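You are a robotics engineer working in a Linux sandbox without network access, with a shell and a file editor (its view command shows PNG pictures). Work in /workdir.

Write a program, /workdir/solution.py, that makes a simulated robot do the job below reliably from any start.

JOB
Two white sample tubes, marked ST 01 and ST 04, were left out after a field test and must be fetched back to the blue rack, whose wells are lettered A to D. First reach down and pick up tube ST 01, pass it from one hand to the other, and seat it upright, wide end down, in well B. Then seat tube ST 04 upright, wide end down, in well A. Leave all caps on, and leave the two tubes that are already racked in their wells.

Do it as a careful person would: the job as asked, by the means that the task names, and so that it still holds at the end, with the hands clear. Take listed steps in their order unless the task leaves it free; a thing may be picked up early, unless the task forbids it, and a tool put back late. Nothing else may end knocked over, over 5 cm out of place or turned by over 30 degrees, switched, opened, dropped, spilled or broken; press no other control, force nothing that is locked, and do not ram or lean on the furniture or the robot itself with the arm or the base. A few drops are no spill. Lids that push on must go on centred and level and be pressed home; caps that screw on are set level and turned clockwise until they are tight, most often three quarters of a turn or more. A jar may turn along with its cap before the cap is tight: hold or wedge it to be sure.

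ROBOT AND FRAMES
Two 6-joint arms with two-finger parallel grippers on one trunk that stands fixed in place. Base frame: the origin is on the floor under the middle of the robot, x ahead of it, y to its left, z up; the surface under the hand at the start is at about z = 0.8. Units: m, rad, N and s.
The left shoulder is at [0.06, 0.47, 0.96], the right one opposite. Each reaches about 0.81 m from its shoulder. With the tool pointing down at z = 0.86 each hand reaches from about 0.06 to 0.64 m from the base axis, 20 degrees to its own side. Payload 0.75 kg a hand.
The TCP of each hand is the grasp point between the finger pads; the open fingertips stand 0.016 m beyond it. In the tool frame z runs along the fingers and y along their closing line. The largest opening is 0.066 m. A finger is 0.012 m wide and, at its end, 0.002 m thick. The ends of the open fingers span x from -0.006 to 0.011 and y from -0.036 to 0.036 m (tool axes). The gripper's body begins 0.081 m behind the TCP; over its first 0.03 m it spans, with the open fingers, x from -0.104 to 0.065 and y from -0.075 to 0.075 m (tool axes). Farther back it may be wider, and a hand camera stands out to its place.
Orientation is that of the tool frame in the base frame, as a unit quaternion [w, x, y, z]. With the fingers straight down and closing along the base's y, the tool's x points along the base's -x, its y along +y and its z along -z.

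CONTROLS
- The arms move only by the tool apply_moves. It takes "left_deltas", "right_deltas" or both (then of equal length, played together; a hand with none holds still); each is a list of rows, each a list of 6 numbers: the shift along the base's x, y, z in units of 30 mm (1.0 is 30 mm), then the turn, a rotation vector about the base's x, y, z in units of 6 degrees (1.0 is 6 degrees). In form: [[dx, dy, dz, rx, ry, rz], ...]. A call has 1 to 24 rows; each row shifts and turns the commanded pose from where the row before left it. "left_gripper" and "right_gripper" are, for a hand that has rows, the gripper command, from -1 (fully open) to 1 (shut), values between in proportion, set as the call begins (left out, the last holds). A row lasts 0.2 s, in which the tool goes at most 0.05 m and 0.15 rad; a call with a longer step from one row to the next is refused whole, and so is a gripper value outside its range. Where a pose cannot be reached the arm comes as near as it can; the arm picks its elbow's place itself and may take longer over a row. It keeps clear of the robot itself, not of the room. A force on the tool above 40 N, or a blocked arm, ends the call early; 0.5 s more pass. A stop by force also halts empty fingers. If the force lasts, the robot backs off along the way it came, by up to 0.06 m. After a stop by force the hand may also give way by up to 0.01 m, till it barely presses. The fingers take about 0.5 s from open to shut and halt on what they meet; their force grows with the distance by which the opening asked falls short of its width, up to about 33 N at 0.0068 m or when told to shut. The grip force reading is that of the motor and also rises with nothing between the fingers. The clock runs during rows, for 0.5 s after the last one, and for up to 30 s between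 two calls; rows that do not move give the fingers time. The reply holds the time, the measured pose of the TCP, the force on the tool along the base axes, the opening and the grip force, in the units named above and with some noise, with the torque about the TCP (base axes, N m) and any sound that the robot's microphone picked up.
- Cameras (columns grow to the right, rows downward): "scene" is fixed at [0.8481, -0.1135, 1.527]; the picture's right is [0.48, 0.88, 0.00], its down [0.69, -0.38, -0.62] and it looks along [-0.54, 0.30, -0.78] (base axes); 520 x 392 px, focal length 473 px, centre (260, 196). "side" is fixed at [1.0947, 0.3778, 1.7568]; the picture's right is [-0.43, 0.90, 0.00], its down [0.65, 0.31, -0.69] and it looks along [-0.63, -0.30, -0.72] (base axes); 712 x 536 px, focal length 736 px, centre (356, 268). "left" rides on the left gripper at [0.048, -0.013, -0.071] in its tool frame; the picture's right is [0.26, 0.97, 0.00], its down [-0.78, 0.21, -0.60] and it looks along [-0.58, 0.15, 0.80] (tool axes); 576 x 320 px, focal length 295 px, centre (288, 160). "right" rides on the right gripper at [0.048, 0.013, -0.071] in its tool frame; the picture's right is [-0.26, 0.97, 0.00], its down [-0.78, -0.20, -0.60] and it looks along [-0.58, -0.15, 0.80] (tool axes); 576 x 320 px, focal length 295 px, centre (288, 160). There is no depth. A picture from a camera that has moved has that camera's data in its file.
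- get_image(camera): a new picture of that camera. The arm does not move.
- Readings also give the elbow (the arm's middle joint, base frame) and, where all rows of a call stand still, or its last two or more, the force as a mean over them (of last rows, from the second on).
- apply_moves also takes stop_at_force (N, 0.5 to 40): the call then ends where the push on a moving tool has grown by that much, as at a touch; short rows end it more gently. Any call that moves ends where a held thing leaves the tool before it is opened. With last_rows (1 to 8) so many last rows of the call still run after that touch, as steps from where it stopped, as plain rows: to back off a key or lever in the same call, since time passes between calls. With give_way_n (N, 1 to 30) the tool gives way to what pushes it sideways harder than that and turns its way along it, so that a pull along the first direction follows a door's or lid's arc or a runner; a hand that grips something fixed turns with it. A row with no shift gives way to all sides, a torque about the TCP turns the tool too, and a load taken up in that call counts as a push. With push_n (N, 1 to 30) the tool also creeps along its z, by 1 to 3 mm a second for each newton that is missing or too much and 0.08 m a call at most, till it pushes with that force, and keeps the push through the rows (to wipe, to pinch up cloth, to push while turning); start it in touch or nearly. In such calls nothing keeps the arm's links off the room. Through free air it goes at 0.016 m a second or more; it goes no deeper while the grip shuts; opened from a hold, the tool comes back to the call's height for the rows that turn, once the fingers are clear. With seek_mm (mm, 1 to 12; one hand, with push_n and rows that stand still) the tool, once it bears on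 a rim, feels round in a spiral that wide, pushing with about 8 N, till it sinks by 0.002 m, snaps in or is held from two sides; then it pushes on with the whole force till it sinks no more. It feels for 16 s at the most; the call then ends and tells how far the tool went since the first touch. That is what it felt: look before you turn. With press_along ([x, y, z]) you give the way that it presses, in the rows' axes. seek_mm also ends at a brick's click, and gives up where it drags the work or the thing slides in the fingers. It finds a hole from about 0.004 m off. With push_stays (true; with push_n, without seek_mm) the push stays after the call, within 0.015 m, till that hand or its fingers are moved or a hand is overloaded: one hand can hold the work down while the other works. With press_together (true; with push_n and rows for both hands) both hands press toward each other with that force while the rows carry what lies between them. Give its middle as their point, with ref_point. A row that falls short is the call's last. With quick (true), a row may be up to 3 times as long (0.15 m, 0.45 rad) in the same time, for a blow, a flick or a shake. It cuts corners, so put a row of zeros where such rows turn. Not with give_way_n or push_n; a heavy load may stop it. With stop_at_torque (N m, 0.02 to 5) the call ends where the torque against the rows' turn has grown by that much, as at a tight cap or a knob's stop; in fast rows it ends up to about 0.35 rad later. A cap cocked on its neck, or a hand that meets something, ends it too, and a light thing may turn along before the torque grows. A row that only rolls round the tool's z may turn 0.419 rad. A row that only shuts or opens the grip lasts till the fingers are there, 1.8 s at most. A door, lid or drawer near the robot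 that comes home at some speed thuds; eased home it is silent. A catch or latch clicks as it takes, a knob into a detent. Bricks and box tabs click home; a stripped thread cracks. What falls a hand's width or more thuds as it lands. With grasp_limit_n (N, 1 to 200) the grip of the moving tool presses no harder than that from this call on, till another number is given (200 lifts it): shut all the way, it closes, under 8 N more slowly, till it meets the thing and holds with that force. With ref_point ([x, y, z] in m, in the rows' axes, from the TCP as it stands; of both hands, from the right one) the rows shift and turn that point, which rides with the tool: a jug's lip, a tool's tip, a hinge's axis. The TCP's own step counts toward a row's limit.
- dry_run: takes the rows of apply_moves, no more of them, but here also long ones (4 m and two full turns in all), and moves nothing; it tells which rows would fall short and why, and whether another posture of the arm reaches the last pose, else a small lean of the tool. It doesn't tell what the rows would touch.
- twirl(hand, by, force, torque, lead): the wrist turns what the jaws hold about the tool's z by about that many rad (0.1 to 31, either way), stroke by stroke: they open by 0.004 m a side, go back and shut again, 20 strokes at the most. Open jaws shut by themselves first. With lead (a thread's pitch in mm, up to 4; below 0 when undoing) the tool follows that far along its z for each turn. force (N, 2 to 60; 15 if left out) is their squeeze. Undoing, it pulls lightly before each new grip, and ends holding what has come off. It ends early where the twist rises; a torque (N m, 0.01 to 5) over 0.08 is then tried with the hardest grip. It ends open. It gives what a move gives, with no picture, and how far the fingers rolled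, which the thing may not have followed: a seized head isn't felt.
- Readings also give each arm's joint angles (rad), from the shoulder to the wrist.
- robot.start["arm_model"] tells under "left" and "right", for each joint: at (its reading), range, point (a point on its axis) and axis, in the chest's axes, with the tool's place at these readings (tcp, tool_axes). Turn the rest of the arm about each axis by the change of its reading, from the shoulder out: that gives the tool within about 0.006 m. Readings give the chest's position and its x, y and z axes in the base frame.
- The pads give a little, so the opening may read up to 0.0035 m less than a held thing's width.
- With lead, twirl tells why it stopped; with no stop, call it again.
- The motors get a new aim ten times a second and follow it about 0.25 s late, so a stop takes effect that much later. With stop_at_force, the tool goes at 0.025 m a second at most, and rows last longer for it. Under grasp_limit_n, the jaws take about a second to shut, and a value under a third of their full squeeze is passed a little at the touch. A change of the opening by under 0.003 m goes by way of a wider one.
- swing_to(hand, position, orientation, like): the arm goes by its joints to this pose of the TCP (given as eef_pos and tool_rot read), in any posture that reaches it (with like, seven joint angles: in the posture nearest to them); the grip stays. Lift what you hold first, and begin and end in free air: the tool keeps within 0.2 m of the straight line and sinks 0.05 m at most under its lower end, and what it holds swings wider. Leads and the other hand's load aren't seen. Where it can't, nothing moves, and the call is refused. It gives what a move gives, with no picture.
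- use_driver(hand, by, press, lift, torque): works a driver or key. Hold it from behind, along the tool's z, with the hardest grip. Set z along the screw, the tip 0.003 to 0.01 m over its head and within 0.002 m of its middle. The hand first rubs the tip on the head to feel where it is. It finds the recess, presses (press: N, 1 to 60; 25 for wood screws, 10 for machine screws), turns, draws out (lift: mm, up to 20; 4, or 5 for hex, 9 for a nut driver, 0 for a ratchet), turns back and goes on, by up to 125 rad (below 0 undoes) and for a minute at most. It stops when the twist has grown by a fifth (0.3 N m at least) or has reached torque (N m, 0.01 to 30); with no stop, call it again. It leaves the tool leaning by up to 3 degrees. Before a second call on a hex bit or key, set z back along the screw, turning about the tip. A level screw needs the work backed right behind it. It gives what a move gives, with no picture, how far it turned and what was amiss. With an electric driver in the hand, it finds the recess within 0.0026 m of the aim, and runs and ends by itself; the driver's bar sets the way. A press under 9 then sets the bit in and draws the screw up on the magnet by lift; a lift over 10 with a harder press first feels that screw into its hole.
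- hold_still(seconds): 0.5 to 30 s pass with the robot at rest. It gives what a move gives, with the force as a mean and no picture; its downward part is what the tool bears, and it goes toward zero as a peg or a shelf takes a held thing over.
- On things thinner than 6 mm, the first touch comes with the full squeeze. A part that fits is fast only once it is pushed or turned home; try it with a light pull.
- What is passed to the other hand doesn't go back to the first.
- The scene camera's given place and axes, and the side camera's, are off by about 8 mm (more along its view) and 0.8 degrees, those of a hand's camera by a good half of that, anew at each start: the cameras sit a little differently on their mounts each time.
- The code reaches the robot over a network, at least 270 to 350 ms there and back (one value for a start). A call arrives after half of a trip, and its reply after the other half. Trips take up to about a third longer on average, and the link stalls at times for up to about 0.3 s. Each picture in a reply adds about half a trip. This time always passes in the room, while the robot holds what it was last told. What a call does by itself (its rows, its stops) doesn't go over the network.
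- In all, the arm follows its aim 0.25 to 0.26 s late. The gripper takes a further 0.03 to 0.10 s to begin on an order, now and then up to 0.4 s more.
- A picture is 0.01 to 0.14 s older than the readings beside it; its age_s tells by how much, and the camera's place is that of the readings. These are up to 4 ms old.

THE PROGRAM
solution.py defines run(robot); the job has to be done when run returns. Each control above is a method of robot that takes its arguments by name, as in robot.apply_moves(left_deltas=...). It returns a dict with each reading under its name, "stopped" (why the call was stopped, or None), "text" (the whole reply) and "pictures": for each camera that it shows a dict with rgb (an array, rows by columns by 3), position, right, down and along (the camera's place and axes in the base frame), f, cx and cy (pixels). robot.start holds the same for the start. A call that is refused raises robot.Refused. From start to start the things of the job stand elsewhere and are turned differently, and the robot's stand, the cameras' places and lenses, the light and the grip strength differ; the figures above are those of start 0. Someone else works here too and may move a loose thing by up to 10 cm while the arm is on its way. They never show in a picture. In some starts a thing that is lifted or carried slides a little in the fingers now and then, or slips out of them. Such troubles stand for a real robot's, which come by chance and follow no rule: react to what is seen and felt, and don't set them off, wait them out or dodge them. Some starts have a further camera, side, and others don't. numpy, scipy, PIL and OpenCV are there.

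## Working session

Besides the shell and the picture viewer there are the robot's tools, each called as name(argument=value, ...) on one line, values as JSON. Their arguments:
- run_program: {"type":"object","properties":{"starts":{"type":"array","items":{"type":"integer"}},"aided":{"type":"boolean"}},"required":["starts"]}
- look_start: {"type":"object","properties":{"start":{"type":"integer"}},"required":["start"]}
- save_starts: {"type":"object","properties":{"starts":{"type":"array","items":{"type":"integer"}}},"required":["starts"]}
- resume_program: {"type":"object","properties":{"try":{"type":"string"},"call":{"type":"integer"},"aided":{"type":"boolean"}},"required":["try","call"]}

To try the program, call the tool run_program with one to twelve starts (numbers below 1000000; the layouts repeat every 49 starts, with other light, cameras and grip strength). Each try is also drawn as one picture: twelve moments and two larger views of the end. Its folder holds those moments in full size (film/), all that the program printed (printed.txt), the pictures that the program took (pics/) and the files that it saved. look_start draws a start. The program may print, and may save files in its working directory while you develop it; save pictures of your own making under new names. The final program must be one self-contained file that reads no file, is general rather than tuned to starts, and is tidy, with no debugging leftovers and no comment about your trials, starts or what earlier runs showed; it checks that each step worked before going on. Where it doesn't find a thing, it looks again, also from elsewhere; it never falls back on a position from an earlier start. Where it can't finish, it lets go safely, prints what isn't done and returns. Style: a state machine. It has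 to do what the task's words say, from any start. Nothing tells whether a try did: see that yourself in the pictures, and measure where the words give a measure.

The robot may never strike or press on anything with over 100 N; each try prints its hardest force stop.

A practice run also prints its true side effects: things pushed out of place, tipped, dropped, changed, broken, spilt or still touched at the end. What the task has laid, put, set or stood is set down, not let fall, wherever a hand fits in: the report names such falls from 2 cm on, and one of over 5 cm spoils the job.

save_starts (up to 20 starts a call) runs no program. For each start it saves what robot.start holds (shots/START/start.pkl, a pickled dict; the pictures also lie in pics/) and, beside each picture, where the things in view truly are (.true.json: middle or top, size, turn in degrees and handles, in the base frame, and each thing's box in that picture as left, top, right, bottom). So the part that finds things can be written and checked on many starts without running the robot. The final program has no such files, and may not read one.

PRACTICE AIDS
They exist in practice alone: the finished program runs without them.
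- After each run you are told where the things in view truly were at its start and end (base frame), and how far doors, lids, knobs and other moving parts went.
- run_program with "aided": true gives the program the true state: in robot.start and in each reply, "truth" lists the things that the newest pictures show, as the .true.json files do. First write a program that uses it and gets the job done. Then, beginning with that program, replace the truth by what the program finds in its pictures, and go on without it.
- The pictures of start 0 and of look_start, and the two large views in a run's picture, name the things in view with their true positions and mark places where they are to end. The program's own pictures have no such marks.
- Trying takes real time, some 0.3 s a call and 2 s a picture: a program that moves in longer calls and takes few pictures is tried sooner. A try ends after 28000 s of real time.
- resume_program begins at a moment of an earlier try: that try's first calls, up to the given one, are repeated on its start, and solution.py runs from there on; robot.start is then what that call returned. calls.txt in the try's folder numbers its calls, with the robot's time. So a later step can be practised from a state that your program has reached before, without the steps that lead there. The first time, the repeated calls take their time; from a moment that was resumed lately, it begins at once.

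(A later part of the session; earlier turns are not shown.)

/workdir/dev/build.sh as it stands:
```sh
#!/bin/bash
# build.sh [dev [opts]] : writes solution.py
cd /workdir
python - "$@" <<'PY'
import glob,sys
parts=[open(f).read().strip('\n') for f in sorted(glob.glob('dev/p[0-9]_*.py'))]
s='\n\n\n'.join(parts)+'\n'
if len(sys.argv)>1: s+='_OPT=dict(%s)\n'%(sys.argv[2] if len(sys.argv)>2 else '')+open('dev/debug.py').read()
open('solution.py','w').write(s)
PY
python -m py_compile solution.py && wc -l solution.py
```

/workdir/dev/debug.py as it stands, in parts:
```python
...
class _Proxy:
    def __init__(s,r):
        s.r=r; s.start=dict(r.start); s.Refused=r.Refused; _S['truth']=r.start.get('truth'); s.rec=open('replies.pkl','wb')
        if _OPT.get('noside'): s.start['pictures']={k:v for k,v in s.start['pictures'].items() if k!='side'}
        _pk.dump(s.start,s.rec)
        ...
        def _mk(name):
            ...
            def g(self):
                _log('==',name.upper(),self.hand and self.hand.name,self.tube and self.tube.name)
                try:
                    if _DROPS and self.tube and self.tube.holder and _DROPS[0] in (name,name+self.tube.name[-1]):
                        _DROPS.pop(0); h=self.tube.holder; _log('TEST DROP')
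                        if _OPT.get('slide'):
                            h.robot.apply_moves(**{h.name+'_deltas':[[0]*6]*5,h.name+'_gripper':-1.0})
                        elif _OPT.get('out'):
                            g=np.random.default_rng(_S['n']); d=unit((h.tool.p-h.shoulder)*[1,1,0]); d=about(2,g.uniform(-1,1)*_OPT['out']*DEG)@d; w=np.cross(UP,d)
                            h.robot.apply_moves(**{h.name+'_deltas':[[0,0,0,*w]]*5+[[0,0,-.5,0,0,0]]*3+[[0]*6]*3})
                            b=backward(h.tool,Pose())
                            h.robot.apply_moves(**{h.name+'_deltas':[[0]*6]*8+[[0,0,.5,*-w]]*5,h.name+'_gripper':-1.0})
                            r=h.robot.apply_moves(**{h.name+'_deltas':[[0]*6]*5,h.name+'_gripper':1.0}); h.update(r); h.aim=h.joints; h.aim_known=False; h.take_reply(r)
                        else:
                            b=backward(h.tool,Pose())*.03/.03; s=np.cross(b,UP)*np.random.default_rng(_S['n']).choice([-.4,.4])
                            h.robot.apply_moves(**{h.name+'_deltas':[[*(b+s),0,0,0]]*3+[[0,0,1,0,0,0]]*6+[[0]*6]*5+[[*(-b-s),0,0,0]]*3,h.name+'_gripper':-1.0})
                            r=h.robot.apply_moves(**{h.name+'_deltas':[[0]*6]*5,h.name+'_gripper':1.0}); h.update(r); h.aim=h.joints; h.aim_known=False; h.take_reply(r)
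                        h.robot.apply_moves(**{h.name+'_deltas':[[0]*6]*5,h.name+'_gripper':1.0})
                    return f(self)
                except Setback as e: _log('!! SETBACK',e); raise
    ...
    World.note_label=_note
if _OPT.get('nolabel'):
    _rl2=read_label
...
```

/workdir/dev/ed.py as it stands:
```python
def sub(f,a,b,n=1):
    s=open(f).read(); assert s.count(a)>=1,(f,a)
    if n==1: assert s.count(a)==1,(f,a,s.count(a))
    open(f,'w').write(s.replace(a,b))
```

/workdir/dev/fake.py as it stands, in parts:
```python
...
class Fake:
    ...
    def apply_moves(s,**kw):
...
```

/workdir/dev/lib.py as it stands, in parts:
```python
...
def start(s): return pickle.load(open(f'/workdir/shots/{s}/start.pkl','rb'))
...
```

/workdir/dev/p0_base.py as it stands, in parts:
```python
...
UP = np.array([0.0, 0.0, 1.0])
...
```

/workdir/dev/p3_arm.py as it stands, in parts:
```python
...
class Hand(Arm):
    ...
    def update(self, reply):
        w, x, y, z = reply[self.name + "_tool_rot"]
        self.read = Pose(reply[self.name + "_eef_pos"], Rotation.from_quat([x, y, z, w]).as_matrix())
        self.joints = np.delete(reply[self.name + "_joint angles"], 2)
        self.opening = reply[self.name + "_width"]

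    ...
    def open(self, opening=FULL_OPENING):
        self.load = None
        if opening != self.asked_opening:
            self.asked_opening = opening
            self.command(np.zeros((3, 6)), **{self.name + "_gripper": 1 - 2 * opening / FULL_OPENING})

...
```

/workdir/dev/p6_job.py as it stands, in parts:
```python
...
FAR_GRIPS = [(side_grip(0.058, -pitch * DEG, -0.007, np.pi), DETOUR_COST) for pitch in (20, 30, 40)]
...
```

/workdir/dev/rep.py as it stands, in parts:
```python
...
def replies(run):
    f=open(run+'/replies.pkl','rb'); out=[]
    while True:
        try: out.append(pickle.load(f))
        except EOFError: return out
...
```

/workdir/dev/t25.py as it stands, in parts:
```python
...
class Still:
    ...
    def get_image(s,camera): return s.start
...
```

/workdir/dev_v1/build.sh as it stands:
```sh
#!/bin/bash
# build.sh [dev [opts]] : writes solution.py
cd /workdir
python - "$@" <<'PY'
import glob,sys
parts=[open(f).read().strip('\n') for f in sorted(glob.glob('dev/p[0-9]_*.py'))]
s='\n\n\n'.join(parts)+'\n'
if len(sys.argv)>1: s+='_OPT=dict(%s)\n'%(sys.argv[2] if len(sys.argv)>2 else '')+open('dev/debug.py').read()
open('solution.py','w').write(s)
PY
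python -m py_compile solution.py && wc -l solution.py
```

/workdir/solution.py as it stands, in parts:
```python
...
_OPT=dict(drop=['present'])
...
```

```bash
cd /workdir; grep -n "TEST DROP" -A130 runs/029_start14/log.txt | grep -v "rack F\|route\|arrived\|glided\|label" | cut -c1-200 | head -70
```

```text
69:  56.0 #37 TEST DROP
70-  64.1 #39 !! SETBACK the tube has left the left hand
71-  64.1 #39 == DRAW_BACK left ST 01
74-  66.0 #40 == SURVEY left ST 01
77-  66.0 #42   stock [ 0.534 -0.105  0.8  ] [('ST 01', [0.611, 0.201, 0.8], [0.0, 0.0, 1.0]), ('ST 04', [0.436, 0.058, 0.8], [0.0, 0.0, 1.0])] [([0.61, 0.195, 0.895], 0), ([0.437, 0.048, 0.895], 0)]
78-  66.0 #42 == CHOOSE left ST 01
79-  66.0 #42 == REACH left ST 01
83-  87.6 #51   track 13 l ('like 0.79 37/38', [-1.3, 4.6, 0.3], [-0.6, -0.4, -0.0])
85-  87.6 #51   error left [1.6, 3.2, 2.0] [-2.7, 0.0, 0.5] misfit [-0.9, 0.4, -0.5]
92- 102.1 #60 == GRASP left ST 01
93- 102.1 #62   track 14 l ('like 0.63 15/16', [-0.5, 4.4, 0.6], [-0.4, 0.1, -0.0])
95- 102.1 #62   error left [2.8, 13.0, 6.2] [-1.4, -0.6, 2.4] misfit [-0.5, -0.1, 0.4]
97- 105.9 #64   track 15 l ('like 0.60 13/14', [1.3, -1.1, 0.3], [-1.1, 0.4, -0.0])
99- 105.9 #64   error left [2.2, 14.4, 6.7] [-1.1, 0.5, 2.4] misfit [-0.9, 0.2, -0.1]
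101- 108.9 #66   track 16 l ('like 0.55 14/14', [0.5, -0.4, 1.1], [1.1, -0.4, -0.0])
103- 108.9 #66   error left [1.3, 15.5, 5.6] [-1.6, -0.5, 2.3] misfit [0.2, 0.2, -0.6]
105- 112.0 #67   closed left 0.0139
106- 112.0 #67 == LIFT left ST 01
108- 114.5 #70   track 17 FF ('like 0.62 56/62', [-0.2, 5.4, 1.2], [-0.5, 0.0, 0.0])
109- 114.5 #70   error left [0.7, 20.3, 6.7] [-1.7, -1.0, 2.2] misfit [-0.3, 2.6, -2.2]
110- 114.5 #70   grip left h 153.5 off [3.0, 1.2] pitch 13.7 roll -0.3 0.0139
111- 114.5 #70 == PRESENT left ST 01
115- 124.3 #76   truth new [([0.338, 0.002, 1.145], 1)]
117- 126.3 #78   truth new [([0.347, -0.031, 1.053], 1)]
119- 128.2 #80   truth new [([0.348, -0.043, 0.961], 1)]
120- 128.2 #81   track 18 FF ('like 0.61 51/56', [-2.6, 4.6, 1.6], [-0.1, -0.2, -0.0])
121- 128.2 #81   error left [4.1, 14.7, 7.6] [-1.7, 0.2, 1.5] misfit [-0.8, 0.4, -1.3]
122- 128.2 #81   grip left h 153.5 off [3.0, 1.2] pitch 13.7 roll -0.3 0.0139
123- 128.2 #81 == REACH right ST 01
128- 142.7 #90 == GRASP right ST 01
129- 142.7 #91   track 19 r ('like 0.85 17/26', [2.3, -5.1, 15.1], [1.0, 0.4, -0.0])
131- 142.7 #91   error right [-2.5, 11.7, -18.8] [-0.3, -3.4, 2.4] misfit [2.2, -0.3, 2.3]
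133- 147.2 #94   track 20 r ('like 0.77 16/20', [0.8, -3.7, -8.6], [0.1, -1.4, -0.0])
135- 147.2 #94   error right [-3.1, 15.1, -9.5] [-1.6, -3.7, 2.0] misfit [-3.3, -0.2, 0.8]
137- 150.1 #96   track 21 r ('like 0.49 12/13', [-0.5, 0.2, -0.2], [0.1, 0.1, 0.0])
139- 150.1 #96   error right [-3.2, 14.9, -9.2] [-1.4, -3.9, 2.1] misfit [-1.8, -0.3, 0.3]
141- 153.2 #97   closed right 0.0169
142- 153.2 #97 == LET_GO right ST 01
144- 159.6 #101   truth new [([0.349, -0.041, 0.956], 1)]
145- 159.6 #102   track 22 FF ('like 0.63 55/60', [-0.4, 0.0, -0.2], [-0.2, 0.0, 0.0])
146- 159.6 #102   error right [-3.6, 14.9, -9.4] [-1.4, -4.1, 2.1] misfit [-1.0, -0.1, 0.3]
147- 159.6 #102   grip right h 94.8 off [2.3, -1.6] pitch 22.7 roll 0.2 0.0169
148- 159.6 #102 == HOVER right ST 01
151- 163.8 #105   truth new [([0.35, -0.059, 1.002], 1)]
153- 166.3 #107   truth new [([0.349, -0.081, 1.05], 1)]
156- 175.4 #113   truth new [([0.506, -0.085, 1.111], 1)]
157- 175.4 #114   track 23 FF ('like 0.85 67/74', [-0.0, 0.0, -0.5], [-0.5, 0.2, 0.0])
158- 175.4 #114   error right [-0.9, 13.6, 3.8] [-4.2, -2.6, 0.9] misfit [0.0, -0.1, 0.3]
159- 175.4 #114   grip right h 94.8 off [2.3, -1.6] pitch 22.7 roll 0.2 0.0168
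162- 178.8 #116   truth new [([0.486, -0.093, 1.135], 1)]
164- 181.8 #118   truth new [([0.448, -0.097, 1.048], 0)]
166- 184.5 #120   truth new [([0.489, -0.081, 1.009], 1)]
168- 187.1 #121 == OBSERVE right ST 01
172- 195.4 #127   truth new [([0.533, -0.072, 0.97], 1)]
174- 198.1 #129   rack left (59, 71, [0.9, 0.7, -1.7])
175- 198.1 #129   error left [2.7, 9.6, 5.1] [-2.8, -0.0, 0.9] misfit [1.9, 0.0, 0.3]
176- 198.1 #129 == ALIGN right ST 01
177- 198.1 #130   rack left (60, 69, [0.0, -0.1, -0.0])
178- 198.1 #130   error left [2.7, 9.6, 5.3] [-2.7, -0.0, 0.9] misfit [1.7, 0.1, 0.4]
181- 198.1 #132   track 24 lFF ('like 0.70 86/97', [0.1, -0.6, -0.4], [-0.5, 0.1, 0.0])
183- 198.1 #132   measure foot [-2.2, 9.4, 66.9] c [-1.5, 10.2, 66.9] tilt [0.4, 0.5] TRUE c [-1.0, 10.0, 67.0] tilt 1 ft [0.874, 1.065]
184- 198.1 #132   error right [-0.4, 16.4, 4.7] [-4.1, -2.9, 1.7] misfit [0.1, -0.3, 0.3]
186- 204.3 #135   rack left (54, 65, [0.0, 0.4, 0.4])
187- 204.3 #135   error left [3.0, 9.3, 4.8] [-2.7, 0.0, 0.9] misfit [1.7, 0.2, 0.9]
188- 204.3 #136   truth new [([0.535, -0.082, 0.955], 0)]
191- 204.3 #137   track 25 lFF ('like 0.73 90/101', [-0.3, -0.1, -1.2], [0.1, 0.1, 0.0])
193- 204.3 #137   measure foot [0.3, 0.5, 52.4] c [0.1, 0.4, 52.4] tilt [-0.1, -0.1] TRUE c [1.0, 0.0, 52.0] tilt 0 ft [0.86, 1.05]
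194- 204.3 #137   error right [-0.6, 17.0, 3.7] [-4.2, -2.8, 1.8] misfit [0.7, -0.2, 0.4]
196- 214.2 #143   rack left (56, 68, [0.1, -1.0, -0.0])
197- 214.2 #143   error left [2.2, 9.2, 6.1] [-2.4, -0.3, 0.8] misfit [0.5, 0.1, -0.2]
```

View /workdir/runs/029_start14/film.png

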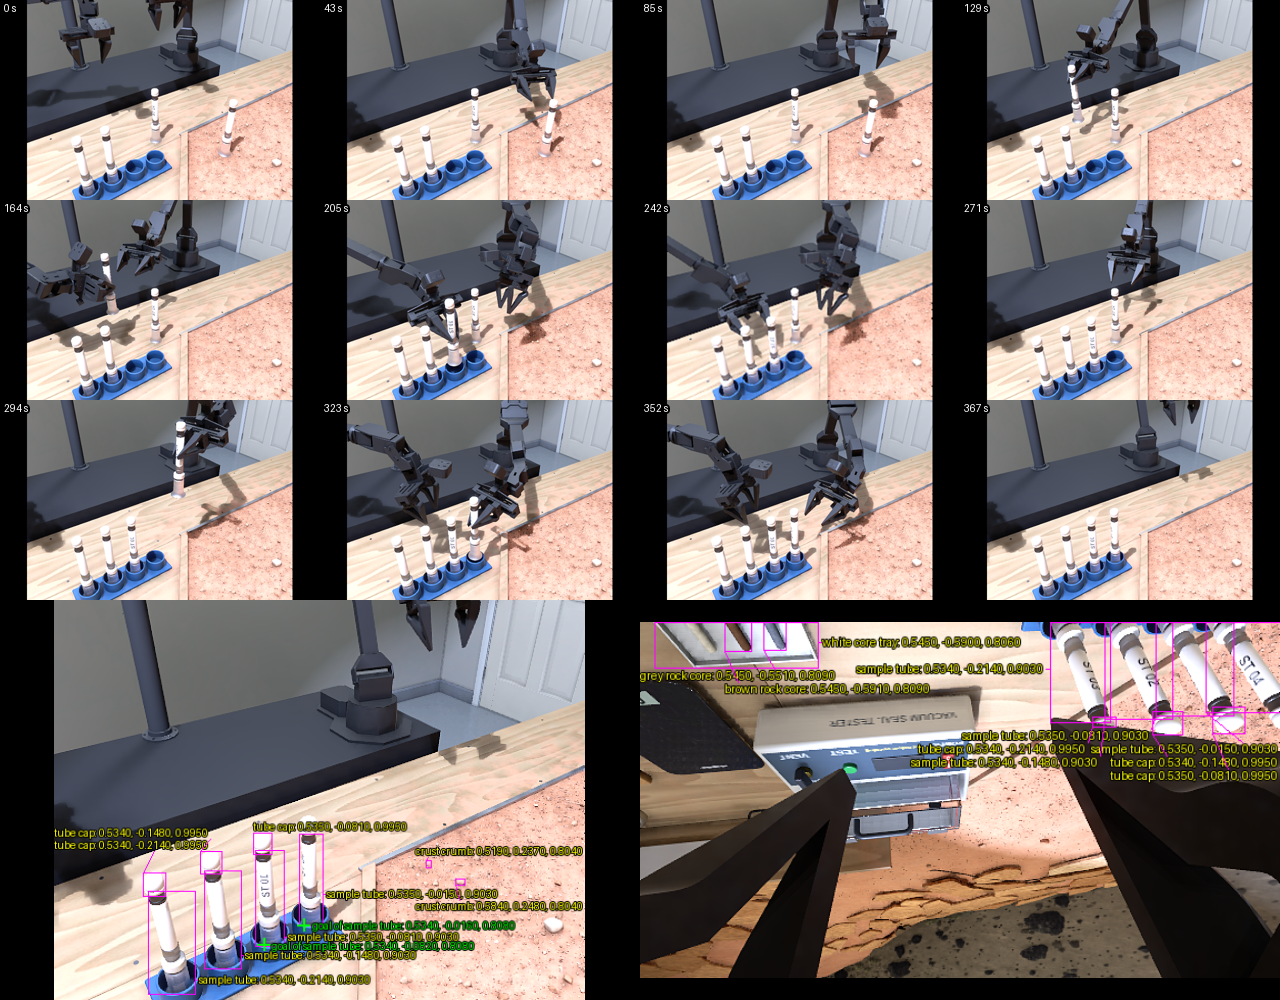

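```bash
cd /workdir/dev; cat p3_arm.py; sed -n 38,46p ../runs/027_start14/calls.txt | cut -c1-200
```

```text
# ------------------------------------------------------------------------- arms

UPPER_ARM, CROOK = np.hypot(0.3, 0.06), np.arctan2(0.06, 0.3)
FOREARM, HAND_LENGTH = 0.3, 0.1997
LEVEL_TOOL = about(1, np.pi / 2)  # fingers along the base's x, camera underneath
JOINT_WEIGHTS = np.array([0.5, 0.45, 0.35, 0.12, 0.2, 0.08])
SHOULDER = np.eye(6)[1]
LEAD_LIMITS = np.array([[-0.7, -3.8, -1.8, -3, -3, -3], [0.7, 0.5, 1.2, 3, 3, 3]]) * DEG  # of aim over reading
FLAW_DOUBT = np.diag(np.r_[np.array([1.0, 0.4, 0.5, 2.1, 1.9, 2.0]) * DEG, 0.009, 0.009, 0.006] ** 2)
EASY_STRETCH = 0.555  # from shoulder to wrist; in a straighter arm, friction reads as a great force on the tool
MOST_ERROR = 0.085, 16 * DEG  # of the tool's readings, as the fixed cameras' frame has it
FULL_OPENING, NARROW_OPENING, HOLDING_OPENING, LEAST_HOLD = 0.066, 0.046, 0.014, 0.007
FINGER_SPHERES = np.array([
    (0.004, 0.001, 0.011, 0.005), (0.003, 0.003, 0.001, 0.008), (-0.003, 0.006, -0.013, 0.008),
    (0.010, 0.006, -0.013, 0.008), (-0.005, 0.008, -0.028, 0.011), (0.012, 0.008, -0.028, 0.011),
    (-0.009, 0.012, -0.046, 0.014), (0.015, 0.012, -0.046, 0.014), (0.003, 0.014, -0.068, 0.022)])
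PALM_SPHERES = np.vstack(
    [rod((x, -0.06, -0.098), (x, 0.06, -0.098), 0.021, 6) for x in (-0.008, 0.02, 0.048)]
    + [rod((-0.083, 0, -0.105), (-0.035, 0, -0.105), 0.031, 3), rod((0, 0, -0.13), (0, 0, -0.2), 0.042, 3)])


class Arm:
    """The kinematics of one arm; joint positions come singly or in rows."""

    def __init__(self, name, start):
        model = start["arm_model"][name]
        side = 1 if name == "right" else -1
        self.signs = np.array([side, 1, 1, side, 1, side])
        self.stated_shoulder = np.add(start["chest position"], model["point"][1])
        self.limits = np.delete(model["range"], 2, 0).T + [[0.1], [-0.1]]
        self.flaws = np.zeros(9)  # how far the six joints and the shoulder's place are off their readings

    @property
    def shoulder(self):
        return self.stated_shoulder + self.flaws[6:]

    def links(self, joints):
        """The elbow's place and the tool's pose."""
        waist, shoulder, elbow, twist, bend, roll = ((joints + self.flaws[:6]) * self.signs).T
        plane = about(2, waist)
        corner = self.shoulder + UPPER_ARM * (plane @ about(1, shoulder + CROOK))[..., 2]
        forearm = plane @ about(1, shoulder + elbow - np.pi / 2)
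        axes = forearm @ about(0, twist) @ about(1, bend) @ about(0, roll) @ LEVEL_TOOL
        return corner, Pose(corner + FOREARM * forearm[..., 0] + HAND_LENGTH * axes[..., 2], axes)

    def tool_at(self, joints):
        return self.links(joints)[1]

    def stretch(self, tools):
        return length(tools.at(-HAND_LENGTH) - self.shoulder)

    def overstretch(self, tools):
        return np.maximum(self.stretch(tools) - EASY_STRETCH, 0)

    def span(self, a, b):
        """How far the tool goes and turns at most on the way between two joint positions."""
        tools = self.tool_at(np.linspace(a, b, 11))
        return 10 * length(tools[:-1].step_to(tools[1:]).reshape(-1, 2, 3)).max(0)

    def solve(self, tools, near=np.zeros(6)):
        """Joint positions for a row of tool poses, the wrist nearest to near; NaN where out of reach."""
        wrist, stretch = tools.at(-HAND_LENGTH) - self.shoulder, self.stretch(tools)
        reachable = (stretch > 0.15) & (stretch < UPPER_ARM + FOREARM - 0.004)
        stretch = np.where(reachable, stretch, FOREARM)
        waist, rise = np.arctan2(wrist[:, 1], wrist[:, 0]), np.arctan2(wrist[:, 2], length(wrist[:, :2]))
        spread = UPPER_ARM ** 2 - FOREARM ** 2
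        shoulder = np.pi / 2 - rise - np.arccos((stretch ** 2 + spread) / (2 * UPPER_ARM * stretch)) - CROOK
        slope = np.arccos((stretch ** 2 - spread) / (2 * FOREARM * stretch)) - rise
        rest = transposed(about(2, waist) @ about(1, slope)) @ tools.R @ LEVEL_TOOL.T
        options = self.signs * np.array([np.column_stack([
            waist, shoulder, slope + np.pi / 2 - shoulder, np.arctan2(s * rest[:, 1, 0], -s * rest[:, 2, 0]),
            s * np.arccos(np.clip(rest[:, 0, 0], -1, 1)), np.arctan2(s * rest[:, 0, 1], s * rest[:, 0, 2])])
            for s in (1, -1)]) - self.flaws[:6]
        allowed = reachable & ((options > self.limits[0]) & (options < self.limits[1])).all(2)
        best = np.where(allowed, np.abs(options - near)[..., 3:] @ [1, 0, 0.5], np.inf).argmin(0)
        return np.where(allowed.any(0)[:, None], options[best, np.arange(len(best))], np.nan)

    def refine(self, joints, goal, free_axis):
        """Joint positions near these that give the tool this pose. Where a straight wrist
        would have to spin round for it, the turn about the free axis is let go."""
        weights = np.eye(6)
        weights[3:, 3:] = 0.15 * (np.eye(3) - 0.9 * np.outer(free_axis, free_axis))
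        start, damping = joints, 0.003 ** 2
        for _ in range(4):
            tool = self.tool_at(joints)
            slopes = weights @ tool.step_to(self.tool_at(joints + 1e-5 * np.eye(6))).T / 1e-5
            step = np.linalg.solve(slopes.T @ slopes + damping * np.eye(6),
                                   slopes.T @ weights @ tool.step_to(goal) + damping * (start - joints))
            joints = np.clip(joints + step * min(1, 0.4 / (np.abs(step).max() + 1e-9)), *self.limits)
        return joints

    def straight_path(self, joints, step, free_axis, pace):
        """Joint positions that take the tool through this shift and turn, about a pace apart."""
        start, path = self.tool_at(joints), [joints]
        count = int(max(length(step[:3]) / pace, length(step[3:]) / 0.05)) + 1
        for part in np.arange(1, count + 1) / count:
            path.append(self.refine(path[-1], start.nudged(part * step, start.p), free_axis))


class Hand(Arm):
    """An arm as it truly is, with its gripper and camera: what is known of it, and how to move it."""

    def __init__(self, robot, name):
        super().__init__(name, robot.start)
        self.robot, self.name, self.other = robot, name, None
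        self.motors = Arm(name, robot.start)  # the arm as its motors tell it
        self.doubt = FLAW_DOUBT
        self.misfit = Pose()  # what the flaws leave unexplained in the present posture
        self.load = None      # the pose of a held tube in the tool frame
        self.shunned = np.zeros((0, 6))
        self.asked_opening = FULL_OPENING
        self.update(robot.start)
        self.aim, self.aim_known = self.joints, False  # the joint positions that are commanded
        self.mount = self.stated_mount = self.read.inverse() @ View(robot.start["pictures"][name]).camera
        self.mount_support = 0
        self.open_view = self.view(robot.start["pictures"][name])

    def update(self, reply):
        w, x, y, z = reply[self.name + "_tool_rot"]
        self.read = Pose(reply[self.name + "_eef_pos"], Rotation.from_quat([x, y, z, w]).as_matrix())
        self.joints = np.delete(reply[self.name + "_joint angles"], 2)
        self.opening = reply[self.name + "_width"]

    @property
    def tool(self):
        return self.read @ self.motors.tool_at(self.joints).inverse() @ self.tool_at(self.joints) @ self.misfit

    @property
    def held(self):
        return self.tool @ self.load

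    def correct(self, seen, known, marks):
        """Learns the arm's flaws from a thing that its camera shows in one pose and that is known
        to be in another; marks are points of the thing."""
        in_tool, self.misfit = self.tool.inverse() @ seen, Pose()
        local = in_tool.point(marks)
        moves = self.tool_at(self.joints + 1e-5 * np.eye(6)).point(local) - self.tool_at(self.joints).point(local)
        slopes = np.hstack([moves.reshape(6, -1).T / 1e-5, np.tile(np.eye(3), (len(marks), 1))])
        gain = np.linalg.solve(slopes @ self.doubt @ slopes.T + 0.003 ** 2 * np.eye(marks.size), slopes @ self.doubt).T
        self.flaws = self.flaws + gain @ (known.point(marks) - self.tool.point(local)).ravel()
        self.doubt = self.doubt - gain @ slopes @ self.doubt + 0.01 * FLAW_DOUBT
        self.misfit = self.tool.inverse() @ lining_up(self.tool @ in_tool, known) @ self.tool
        if (length(self.read.step_to(self.tool).reshape(2, 3)) > MOST_ERROR).any():
            self.flaws, self.misfit = np.zeros(9), Pose()
            raise Setback(f"what is seen does not square with the {self.name} arm's readings")

    def note_load(self, seen):
        """Learns from where the held tube is seen: how it has slid or turned in the fingers, if
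        that is marked, and for the rest the arm's flaws."""
        in_tool = self.tool.inverse() @ seen
        axis = unit(in_tool.axis * [1, 0, 1])
        before, now = self.load.inverse().p[2], in_tool.inverse().p[2]
        if abs(now - before) > 0.015 or angle_between(axis, self.load.axis) > 7 * DEG:
            self.load = Pose(self.load.at(before) - now * axis, swing(self.load.axis, axis) @ self.load.R)
        self.correct(self.held, seen, TUBE_MARKS)

    def shun(self, joints):
        """Notes that something did not work in these joint positions."""
        self.shunned = np.vstack([self.shunned, np.nan_to_num(joints)])

    def dislike(self, joints):
        """For rows of joint positions: a cost for being like those that are shunned."""
        return 1.5 * np.exp(-(cdist(joints * JOINT_WEIGHTS, self.shunned * JOINT_WEIGHTS) / 0.08) ** 2).sum(1)

    def view(self, picture):
        """A picture of the hand's camera, placed by where it shows the fingers, and these masked."""
        view = View(picture, self)
        self.read = view.camera @ self.stated_mount.inverse()
        if self.mount_support < 0.85 and self.opening > FULL_OPENING - 0.003:
            fit = fit_fingers(view, self.read, self.opening)
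            if fit.support > max(self.mount_support, 0.5):
                self.mount, self.mount_support = fit.pose.inverse() @ view.camera, fit.support
        view.camera = self.tool @ self.mount
        for side in (-1, 1):
            view.hide(self.tool.point(finger_corners(side, self.opening)), 3)
        return view

    # The room that the arm takes up.

    def spheres(self, joints, opening=None, loaded=True):
        finger = FINGER_SPHERES + [0, (opening or self.opening) / 2, 0, 0]
        parts = [finger, finger * [1, -1, 1, 1], PALM_SPHERES]
        if self.load and loaded:
            parts.append(placed(self.load, TUBE_SPHERES))
        elbow, tool = self.links(joints)
        forearm = rod(tool.at(-HAND_LENGTH), elbow, 0.04, 8)[..., 1:, :]
        return np.concatenate([placed(tool, np.vstack(parts)), forearm], -2)

    def lowest(self, joints):
        """How high above the table the hand, or its tube, is at its lowest in these joint positions."""
        spheres = self.spheres(joints)
        return (spheres[..., 2] - spheres[..., 3]).min() - TABLE_Z

    def gaps(self, joints, obstacles, opening=None, loaded=True):
        """For rows of joint positions: the gap to each of the obstacles."""
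        spheres = self.spheres(joints, opening, loaded)
        gaps = cdist(spheres.reshape(-1, 4)[:, :3], obstacles[:, :3]).reshape(*spheres.shape[:2], -1)
        return (gaps - spheres[..., 3:]).min(1) - obstacles[:, 3]

    def clearance(self, joints, obstacles):
        return self.gaps(joints, obstacles).min(1)

    def route(self, goal, obstacles):
        """Corners of a path in joint space from here to the goal that keeps clear, or None."""
        ends = np.array([self.joints, goal])
        tools, end_gaps = self.tool_at(ends), self.clearance(ends, obstacles)
        if end_gaps[1] < 0:
            return None

        def is_clear(a, b, margin):
            path = np.linspace(a, b, int(np.abs(b - a) @ JOINT_WEIGHTS / 0.025) + 3)
            needed = end_gaps - 0.003 + 0.25 * cdist(self.tool_at(path).p, tools.p)
            return (self.clearance(path, obstacles) > np.minimum(needed.min(1), margin)).all()

        def ways_out(i, margin):
            count = 60
            shifts = (np.outer(RANDOM.uniform(0, 0.25, count), UP) + RANDOM.normal(size=(count, 3)) * [0.04, 0.04, 0]
                      - np.outer(RANDOM.uniform(0, 0.1, count), tools[i].axis))
            stops = tools[i].shifted(shifts)
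            corners = self.solve(stops[self.overstretch(stops) < self.overstretch(tools[i]) + 0.012], ends[i])
            return np.array([ends[i]] + [c for c in corners if np.isfinite(c[0]) and is_clear(ends[i], c, margin)])

        for margin in (0.05, 0.035, 0.02):
            if is_clear(*ends, margin):
                return ends
            firsts, lasts = ways_out(0, margin), ways_out(1, margin)
            firsts_w, lasts_w, ends_w = (joints * JOINT_WEIGHTS for joints in (firsts, lasts, ends))
            lengths = cdist(firsts_w, ends_w[:1]) + cdist(firsts_w, lasts_w) + cdist(ends_w[1:], lasts_w)
            order = np.argsort(lengths, axis=None)
            for i, j in zip(*np.unravel_index(np.r_[order[:60], order[60::8]], lengths.shape)):
                if is_clear(firsts[i], lasts[j], margin):
                    return np.array([ends[0], firsts[i], lasts[j], goal])[[True, i > 0, j > 0, True]]
        return None

    # Moving.

    def take_reply(self, reply):
        """Takes in the readings after a move; tells whether the move was followed to its end."""
        for hand in (self, self.other):
            hand.update(reply)
        followed = not reply["stopped"] and "out of reach" not in reply["text"]
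        if not followed:
            self.aim, self.aim_known = self.joints, False
        for hand in (self, self.other):
            if hand.load and hand.opening < LEAST_HOLD:
                hand.load = None
                raise Setback(f"the tube has left the {hand.name} hand")
        if reply["stopped"]:
            raise Setback(f"the {self.name} arm was stopped: {reply['stopped']}")
        return followed

    def command(self, rows, **options):
        deltas = {self.name + "_deltas": np.round(rows, 4).tolist()}
        return self.take_reply(self.robot.apply_moves(**deltas, **options))

    def play(self, aims):
        """Aims at these joint positions in turn, and comes to rest."""
        tools = self.motors.tool_at(np.vstack([self.aim, aims, aims[-1]]))
        steps = tools[:-1].step_to(tools[1:]) / np.repeat([0.03, 6 * DEG], 3)
        counts = (length(steps.reshape(-1, 2, 3)).max(1) / 1.35).astype(int) + 1
        rows = np.repeat(steps / counts[:, None], counts, 0)
        if all(self.command(part) for part in np.array_split(rows, -(-len(rows) // 24))):
            self.aim = aims[-1]

    def shoulder_lead(self, joints, change):
        """By how much the shoulder's aim must lead for it to turn this way against its friction."""
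        reach = length((self.tool_at(joints).p - self.shoulder)[:2])
        return -0.35 * DEG if change > 0 else -4.4 * DEG * reach

    def travel(self, goal):
        """Goes evenly to these joint positions: by rows where the wrist stays bent, else by swings."""
        aim = goal + SHOULDER * self.shoulder_lead(goal, goal[1] - self.joints[1])
        self.misfit = Pose()
        if self.aim_known and min(self.aim[4] * np.sign(aim[4]), abs(aim[4])) > 20 * DEG:
            self.ease(aim)
        else:
            for joints in np.linspace(self.aim, aim, int(self.span(self.aim, aim)[0] / 0.15) + 2)[1:]:
                self.swing(joints)
        if length(self.tool.p - self.tool_at(goal).p) > 0.035:
            raise Setback(f"the {self.name} arm did not arrive")

    def ease(self, aim):
        shift, angle = self.span(self.aim, aim)
        count = max(shift / (0.018 if self.load else 0.028), angle / 0.1, np.abs(aim - self.aim).max() / 0.12)
        evenly = np.linspace(0, 1, int(1.2 * count) + 2)[1:]
        self.play(self.aim + np.outer(0.7 * evenly + 0.15 * (1 - np.cos(np.pi * evenly)), aim - self.aim))

    def swing(self, aim):
        tool = self.motors.tool_at(aim)
        x, y, z, w = Rotation.from_matrix(tool.R).as_quat().tolist()
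        try:
            reply = self.robot.swing_to(hand=self.name, position=tool.p.tolist(), orientation=[w, x, y, z],
                                        like=np.insert(aim, 2, 0).tolist())
        except self.robot.Refused:
            self.ease(aim)
        else:
            self.aim, self.aim_known = aim, True
            self.take_reply(reply)

    def glide(self, goal, free_axis=UP, pace=0.01, across=0.004, along=0.004, deeper=0, attempts=6):
        """Goes straight to a tool pose, till the tool, or the foot of its tube, is within these
        misses across and along the free axis, or so much deeper. It never pushes hard."""
        marks = np.array([self.load.p, self.load.at(0.08)] if self.load else [(0, 0, 0), (0.08, 0, 0)])
        for attempt in range(attempts):
            step = self.tool.step_to(goal)
            misses = goal.point(marks) - self.tool.point(marks)
            level = -along < step[:3] @ free_axis < along + deeper
            if level and (length(np.cross(misses, free_axis)) < [across, across + 0.0012]).all():
                return
            if attempt:
                step[3:] -= (step[3:] @ free_axis) * free_axis
                step[:3] -= level * (step[:3] @ free_axis) * free_axis
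            path = self.straight_path(self.joints, step, free_axis, pace)
            lead, change = self.aim - self.joints, path[-1, 1] - path[0, 1]
            if abs(change) > 0.2 * DEG:
                wanted = self.shoulder_lead(path[0], change)
                lead[1] = max(lead[1], wanted) if change > 0 else min(lead[1], wanted)
            self.play(path + np.clip(lead, *LEAD_LIMITS * (1 if self.aim_known else 2)))
        if length(self.tool.p - goal.p) > 0.015:
            raise Setback(f"the {self.name} hand did not get to its place")

    def touch_down(self):
        """Sinks step by step until the held tube bears on something."""
        for _ in range(40):
            before = self.tool
            self.glide(before.shifted(-0.008 * UP), pace=0.004, along=0.003, attempts=2)
            if before.p[2] - self.tool.p[2] < 0.004:
                return

    def relax(self):
        """Aims at where the arm is, so that it does not spring away when it lets go."""
        lead = (self.shoulder_lead(self.joints, 1) + self.shoulder_lead(self.joints, -1)) / 2
        self.play((self.joints + SHOULDER * lead)[None])

    def open(self, opening=FULL_OPENING):
        self.load = None
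        if opening != self.asked_opening:
            self.asked_opening = opening
            self.command(np.zeros((3, 6)), **{self.name + "_gripper": 1 - 2 * opening / FULL_OPENING})

    def close(self):
        """Shuts the fingers. Tells whether they have met something as thick as a tube, and opens them again if not."""
        before, self.asked_opening = self.asked_opening, 0
        self.command(np.zeros((5, 6)), **{self.name + "_gripper": 1.0})
        if LEAST_HOLD < self.opening < 0.032:
            return True
        self.open(before)
        return False
38 56.7 s get_image
39 61.6 s apply_moves
40 63.9 s apply_moves
41 65.7 s apply_moves
42 66.0 s get_image
43 66.5 s get_image
44 73.2 s swing_to
45 74.9 s swing_to
46 76.5 s swing_to
```

```bash
cd /workdir/dev; python - <<'E'
from ed import sub
sub('debug.py',"        if _OPT.get('noside'):","""        if _OPT.get('resume'):
            base=_pk.load(open('/workdir/runs/%s/replies.pkl'%_OPT['resume'],'rb'))
            s.start=dict(base); s.start.update({k:v for k,v in r.start.items() if k!='pictures'}); s.start['pictures']={c:r.get_image(camera=c)['pictures'][c] for c in base['pictures']}
        if _OPT.get('noside'):""")
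E
./build.sh dev "resume='027_start14'"; head -3 ../runs/027_start14/calls.txt
```

```text
2191 solution.py
1 0.4 s get_image
2 0.9 s get_image
3 6.8 s get_image
```

resume_program(try="027_start14", call=41, aided=true)

```text
start 14: the program ran to its end; ended at 413 s after 235 calls; force stops 0; side effects: none; picture: runs/030_start14/film.png
truly, at the start (base frame, m): sample tube middle [0.61, 0.195, 0.895], turned -163.0 degrees; rack well B top [0.534, -0.082, 0.808], turned -90.0 degrees; sample tube middle [0.437, 0.048, 0.895], turned 19.0 degrees; rack well A top [0.534, -0.016, 0.808], turned -90.0 degrees; tube cap middle [0.437, 0.048, 0.986], turned 19.0 degrees; tube cap middle [0.534, -0.148, 0.995], turned -80.0 degrees; tube cap middle [0.534, -0.214, 0.995], turned -105.0 degrees; sample tube middle [0.534, -0.148, 0.903], turned -80.0 degrees; sample tube middle [0.534, -0.214, 0.903], turned -105.0 degrees; tube cap middle [0.61, 0.195, 0.986], turned -163.0 degrees; blue tube rack middle [0.53, -0.115, 0.819], turned -90.0 degrees; crust crumb middle [0.505, 0.209, 0.804], turned -71.0 degrees; crust crumb middle [0.519, 0.237, 0.804], turned -37.0 degrees; crust crumb middle [0.555, 0.197, 0.803], turned 88.0 degrees; crust crumb middle [0.564, 0.212, 0.803], turned 82.0 degrees; crust crumb middle [0.584, 0.248, 0.804], turned 28.0 degrees
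truly, at the end (base frame, m): sample tube middle [0.534, -0.082, 0.903], turned 57.0 degrees; rack well B top [0.534, -0.082, 0.808], turned -90.0 degrees; sample tube middle [0.534, -0.015, 0.903], turned -13.0 degrees; rack well A top [0.534, -0.016, 0.808], turned -90.0 degrees; tube cap middle [0.534, -0.214, 0.995], turned -105.0 degrees; tube cap middle [0.534, -0.148, 0.995], turned -80.0 degrees; sample tube middle [0.534, -0.214, 0.903], turned -105.0 degrees; tube cap middle [0.534, -0.082, 0.995], turned 57.0 degrees; sample tube middle [0.534, -0.148, 0.903], turned -80.0 degrees; crust crumb middle [0.519, 0.237, 0.804], turned -37.0 degrees; crust crumb middle [0.505, 0.209, 0.804], turned -71.0 degrees; grey rock core middle [0.545, -0.551, 0.809], turned -90.0 degrees; brown rock core middle [0.545, -0.591, 0.809], turned -90.0 degrees; crust crumb middle [0.584, 0.248, 0.804], turned 28.0 degrees; crust crumb middle [0.564, 0.212, 0.803], turned 82.0 degrees; white core tray middle [0.545, -0.59, 0.806], turned -90.0 degrees
truly, parts that move: tester power switch turns from 0 (shut) to 18 (open) degrees: -0 at the start, -0 to -0 on the way, -0 at the end
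Both tubes are seated in their wells.
```

```bash
cd /workdir; grep "==\|!!\|stock\|grip \|closed\|STOP\|SOUND\|TEXT" runs/030_start14/log.txt | cut -c1-220 | head -70
```

```text
   0.0 #0 == SURVEY None None
   0.0 #2   stock [ 0.534 -0.105  0.8  ] [(None, [0.609, 0.206, 0.8], [0.0, 0.0, 1.0]), (None, [0.437, 0.057, 0.8], [0.0, 0.0, 1.0])] [([0.61, 0.195, 0.895], 0), ([0.437, 0.048, 0.895], 0)]
   0.0 #2 == IDENTIFY None None
 122.1 #37 == CHOOSE None None
 122.1 #37 == REACH left ST 01
 145.8 #47 == GRASP left ST 01
 155.5 #54   closed left 0.0141
 155.5 #54 == LIFT left ST 01
 158.0 #57   grip left h 156.1 off [2.0, 0.6] pitch 13.8 roll 0.1 0.0141
 158.0 #57 == PRESENT left ST 01
 169.7 #64   grip left h 156.1 off [2.0, 0.6] pitch 13.8 roll 0.1 0.0136
 169.7 #64 == REACH right ST 01
 184.2 #74 == GRASP right ST 01
 193.0 #80   closed right 0.0161
 193.0 #80 == LET_GO right ST 01
 199.4 #85   grip right h 91.1 off [4.3, -0.6] pitch 14.5 roll -0.2 0.0161
 199.4 #85 == HOVER right ST 01
 214.7 #95   grip right h 91.1 off [4.3, -0.6] pitch 14.5 roll -0.2 0.0161
 237.7 #107 == OBSERVE right ST 01
 249.8 #116 == ALIGN right ST 01
 259.6 #127 == LOWER right ST 01
 276.6 #140 == RELEASE right ST 01
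 288.6 #148 == CHOOSE right ST 01
 288.6 #148 == REACH left ST 04
 325.1 #171 == GRASP left ST 04
 336.9 #179   closed left 0.0138
 336.9 #179 == LIFT left ST 04
 339.3 #182   grip left h 130.3 off [5.1, 1.2] pitch 21.9 roll -0.0 0.0138
 339.3 #182 == HOVER left ST 04
 345.5 #187   grip left h 130.3 off [5.1, 1.2] pitch 21.9 roll -0.0 0.0138
 353.0 #191 == OBSERVE left ST 04
 360.1 #195 == ALIGN left ST 04
 372.1 #208 == LOWER left ST 04
 384.7 #218 == RELEASE left ST 04
 398.2 #227 == CHOOSE left ST 04
 398.2 #227 == FINISH left ST 04
```

View /workdir/runs/030_start14/film.png

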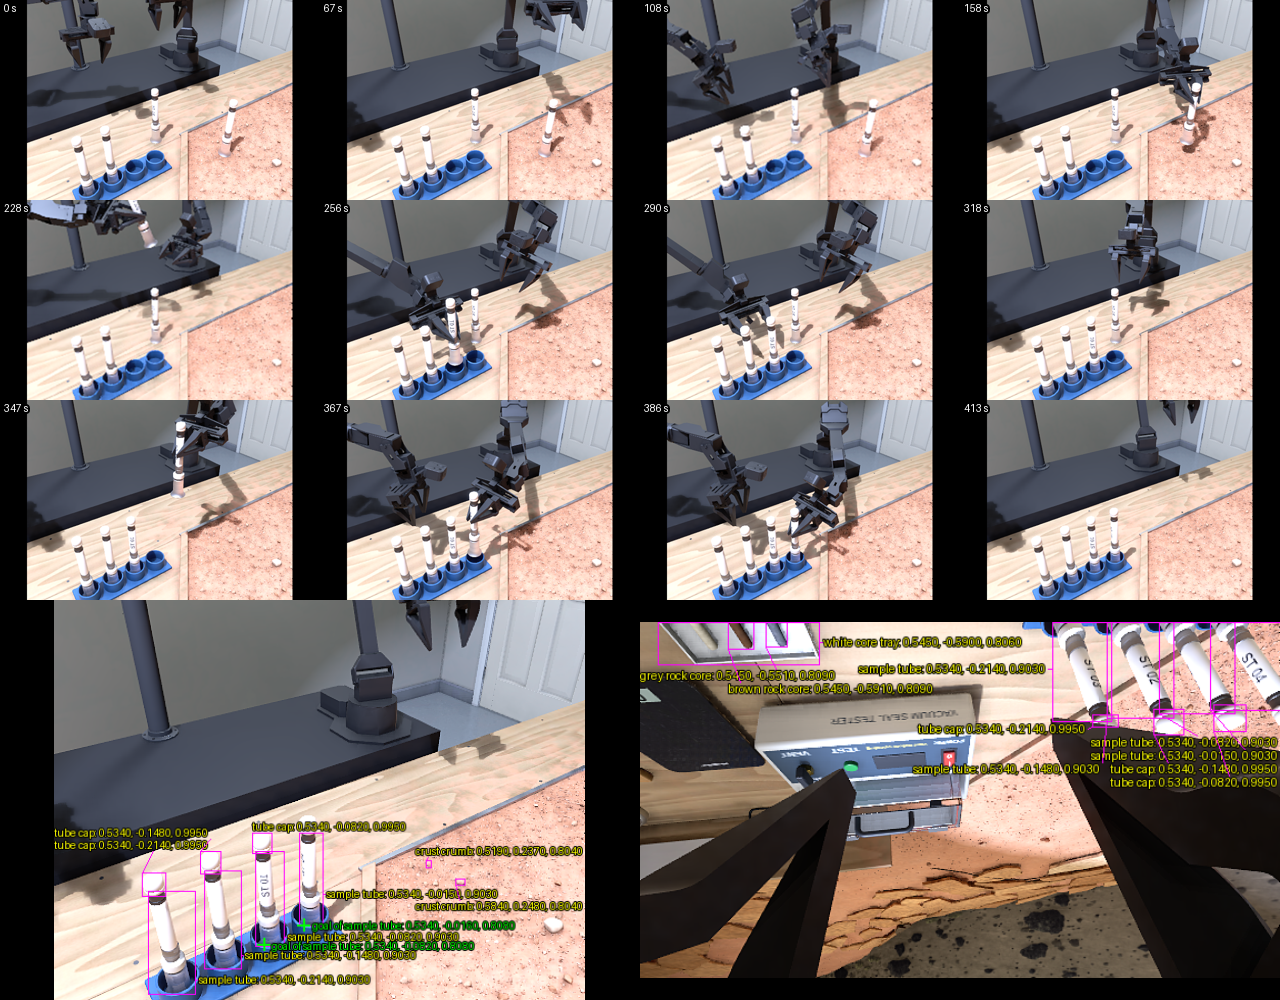

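```bash
cd /workdir/dev; grep -n "TEST DROP" -A14 ../runs/028_start*/log.txt | grep "truth new\|DROP" | cut -c1-200; python - <<'E'
from ed import sub
sub('debug.py',"h.robot.apply_moves(**{h.name+'_deltas':[[0,0,0,*w]]*5+[[0,0,-.5,0,0,0]]*3+[[0]*6]*3})","h.robot.apply_moves(**{h.name+'_deltas':[[*(.3*d),*w]]*7+[[0,0,-.6,0,0,0]]*4+[[0]*6]*3})")
sub('debug.py',"[[0]*6]*8+[[0,0,.5,*-w]]*5","[[0]*6]*10+[[*(.8*UP-.3*d),*-w]]*7")
sub('debug.py',"if _OPT.get('nolabel'):","if _OPT.get('far'): FAR_GRIPS[:]=[(g,0) for g,c in FAR_GRIPS]\nif _OPT.get('nolabel'):")
E
./build.sh dev "drop=['present'],out=30,far=1"
```

```text
../runs/028_start14/log.txt:68:  56.1 #35 TEST DROP
../runs/028_start14/log.txt-76-  72.9 #43   truth new [([0.588, 0.217, 0.895], 0)]
../runs/028_start20/log.txt:74:  70.6 #41 TEST DROP
../runs/028_start20/log.txt-82-  87.1 #49   truth new [([0.39, 0.187, 0.816], 93)]
../runs/028_start33/log.txt:62:  55.6 #33 TEST DROP
../runs/028_start33/log.txt-69-  73.0 #41   truth new [([0.563, 0.318, 0.817], 93)]
../runs/028_start4/log.txt:75:  77.3 #46 TEST DROP
../runs/028_start4/log.txt-83-  93.7 #54   truth new [([0.397, 0.232, 0.816], 93), ([0.279, 0.183, 0.895], 0)]
2192 solution.py
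```

run_program(starts=[14,4], aided=true)

```text
start 14: the program ran to its end; ended at 468 s after 286 calls; force stops 0; side effects: crumb was pushed out of place; picture: runs/031_start14/film.png
truly, at the start (base frame, m): sample tube middle [0.61, 0.195, 0.895], turned -163.0 degrees; rack well B top [0.534, -0.082, 0.808], turned -90.0 degrees; sample tube middle [0.437, 0.048, 0.895], turned 19.0 degrees; rack well A top [0.534, -0.016, 0.808], turned -90.0 degrees; tube cap middle [0.437, 0.048, 0.986], turned 19.0 degrees; tube cap middle [0.534, -0.148, 0.995], turned -80.0 degrees; tube cap middle [0.534, -0.214, 0.995], turned -105.0 degrees; sample tube middle [0.534, -0.148, 0.903], turned -80.0 degrees; sample tube middle [0.534, -0.214, 0.903], turned -105.0 degrees; tube cap middle [0.61, 0.195, 0.986], turned -163.0 degrees; blue tube rack middle [0.53, -0.115, 0.819], turned -90.0 degrees; crust crumb middle [0.505, 0.209, 0.804], turned -71.0 degrees; crust crumb middle [0.519, 0.237, 0.804], turned -37.0 degrees; crust crumb middle [0.555, 0.197, 0.803], turned 88.0 degrees; crust crumb middle [0.564, 0.212, 0.803], turned 82.0 degrees; crust crumb middle [0.584, 0.248, 0.804], turned 28.0 degrees
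truly, at the end (base frame, m): sample tube middle [0.534, -0.083, 0.903], turned 43.0 degrees; rack well B top [0.534, -0.082, 0.808], turned -90.0 degrees; sample tube middle [0.535, -0.017, 0.903], turned -14.0 degrees; rack well A top [0.534, -0.016, 0.808], turned -90.0 degrees; tube cap middle [0.534, -0.214, 0.995], turned -105.0 degrees; tube cap middle [0.534, -0.148, 0.995], turned -80.0 degrees; sample tube middle [0.534, -0.214, 0.903], turned -105.0 degrees; tube cap middle [0.534, -0.083, 0.995], turned 43.0 degrees; sample tube middle [0.534, -0.148, 0.903], turned -80.0 degrees; crust crumb middle [0.519, 0.237, 0.804], turned -37.0 degrees; crust crumb middle [0.505, 0.209, 0.804], turned -71.0 degrees; grey rock core middle [0.545, -0.551, 0.809], turned -90.0 degrees; crust crumb middle [0.544, 0.209, 0.804], turned 79.0 degrees; crust crumb middle [0.584, 0.252, 0.803], turned 11.0 degrees; brown rock core middle [0.545, -0.591, 0.809], turned -90.0 degrees; tube cap middle [0.535, -0.017, 0.995], turned -14.0 degrees
Could not hold the tube out to the other hand: the tube has left the left hand
Both tubes are seated in their wells.

start 4: the program ran to its end; ended at 415 s after 263 calls; force stops 0; side effects: none; picture: runs/031_start4/film.png
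truly, at the start (base frame, m): sample tube middle [0.524, 0.271, 0.895], turned -168.0 degrees; rack well B top [0.534, -0.082, 0.808], turned -90.0 degrees; sample tube middle [0.292, 0.188, 0.895], turned 36.0 degrees; rack well A top [0.534, -0.016, 0.808], turned -90.0 degrees; tube cap middle [0.292, 0.188, 0.986], turned 36.0 degrees; tube cap middle [0.524, 0.271, 0.986], turned -168.0 degrees; tube cap middle [0.534, -0.148, 0.995], turned -80.0 degrees; tube cap middle [0.534, -0.214, 0.995], turned -105.0 degrees; sample tube middle [0.534, -0.148, 0.903], turned -80.0 degrees; crust crumb middle [0.519, 0.237, 0.804], turned -37.0 degrees; crust crumb middle [0.505, 0.209, 0.804], turned -71.0 degrees; crust crumb middle [0.554, 0.321, 0.804], turned 0.0 degrees; crust crumb middle [0.557, 0.365, 0.804], turned -38.0 degrees; blue tube rack middle [0.53, -0.115, 0.819], turned -90.0 degrees; sample tube middle [0.534, -0.214, 0.903], turned -105.0 degrees; crust crumb middle [0.564, 0.212, 0.803], turned 82.0 degrees
truly, at the end (base frame, m): sample tube middle [0.532, -0.08, 0.903], turned 22.0 degrees; rack well B top [0.534, -0.082, 0.808], turned -90.0 degrees; sample tube middle [0.533, -0.017, 0.903], turned -112.0 degrees; rack well A top [0.534, -0.016, 0.808], turned -90.0 degrees; tube cap middle [0.534, -0.214, 0.995], turned -105.0 degrees; tube cap middle [0.534, -0.148, 0.995], turned -80.0 degrees; sample tube middle [0.534, -0.214, 0.903], turned -105.0 degrees; tube cap middle [0.532, -0.08, 0.995], turned 22.0 degrees; sample tube middle [0.534, -0.148, 0.903], turned -80.0 degrees; crust crumb middle [0.519, 0.237, 0.804], turned -37.0 degrees; crust crumb middle [0.505, 0.209, 0.804], turned -71.0 degrees; grey rock core middle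 [0.545, -0.551, 0.809], turned -90.0 degrees; crust crumb middle [0.584, 0.248, 0.804], turned 28.0 degrees; brown rock core middle [0.545, -0.591, 0.809], turned -90.0 degrees; crust crumb middle [0.564, 0.212, 0.803], turned 82.0 degrees; white core tray middle [0.545, -0.59, 0.806], turned -90.0 degrees
Could not hold the tube out to the other hand: the tube has left the left hand
Could not reach for the tube: there is no clear way for the left hand
Both tubes are seated in their wells.
```

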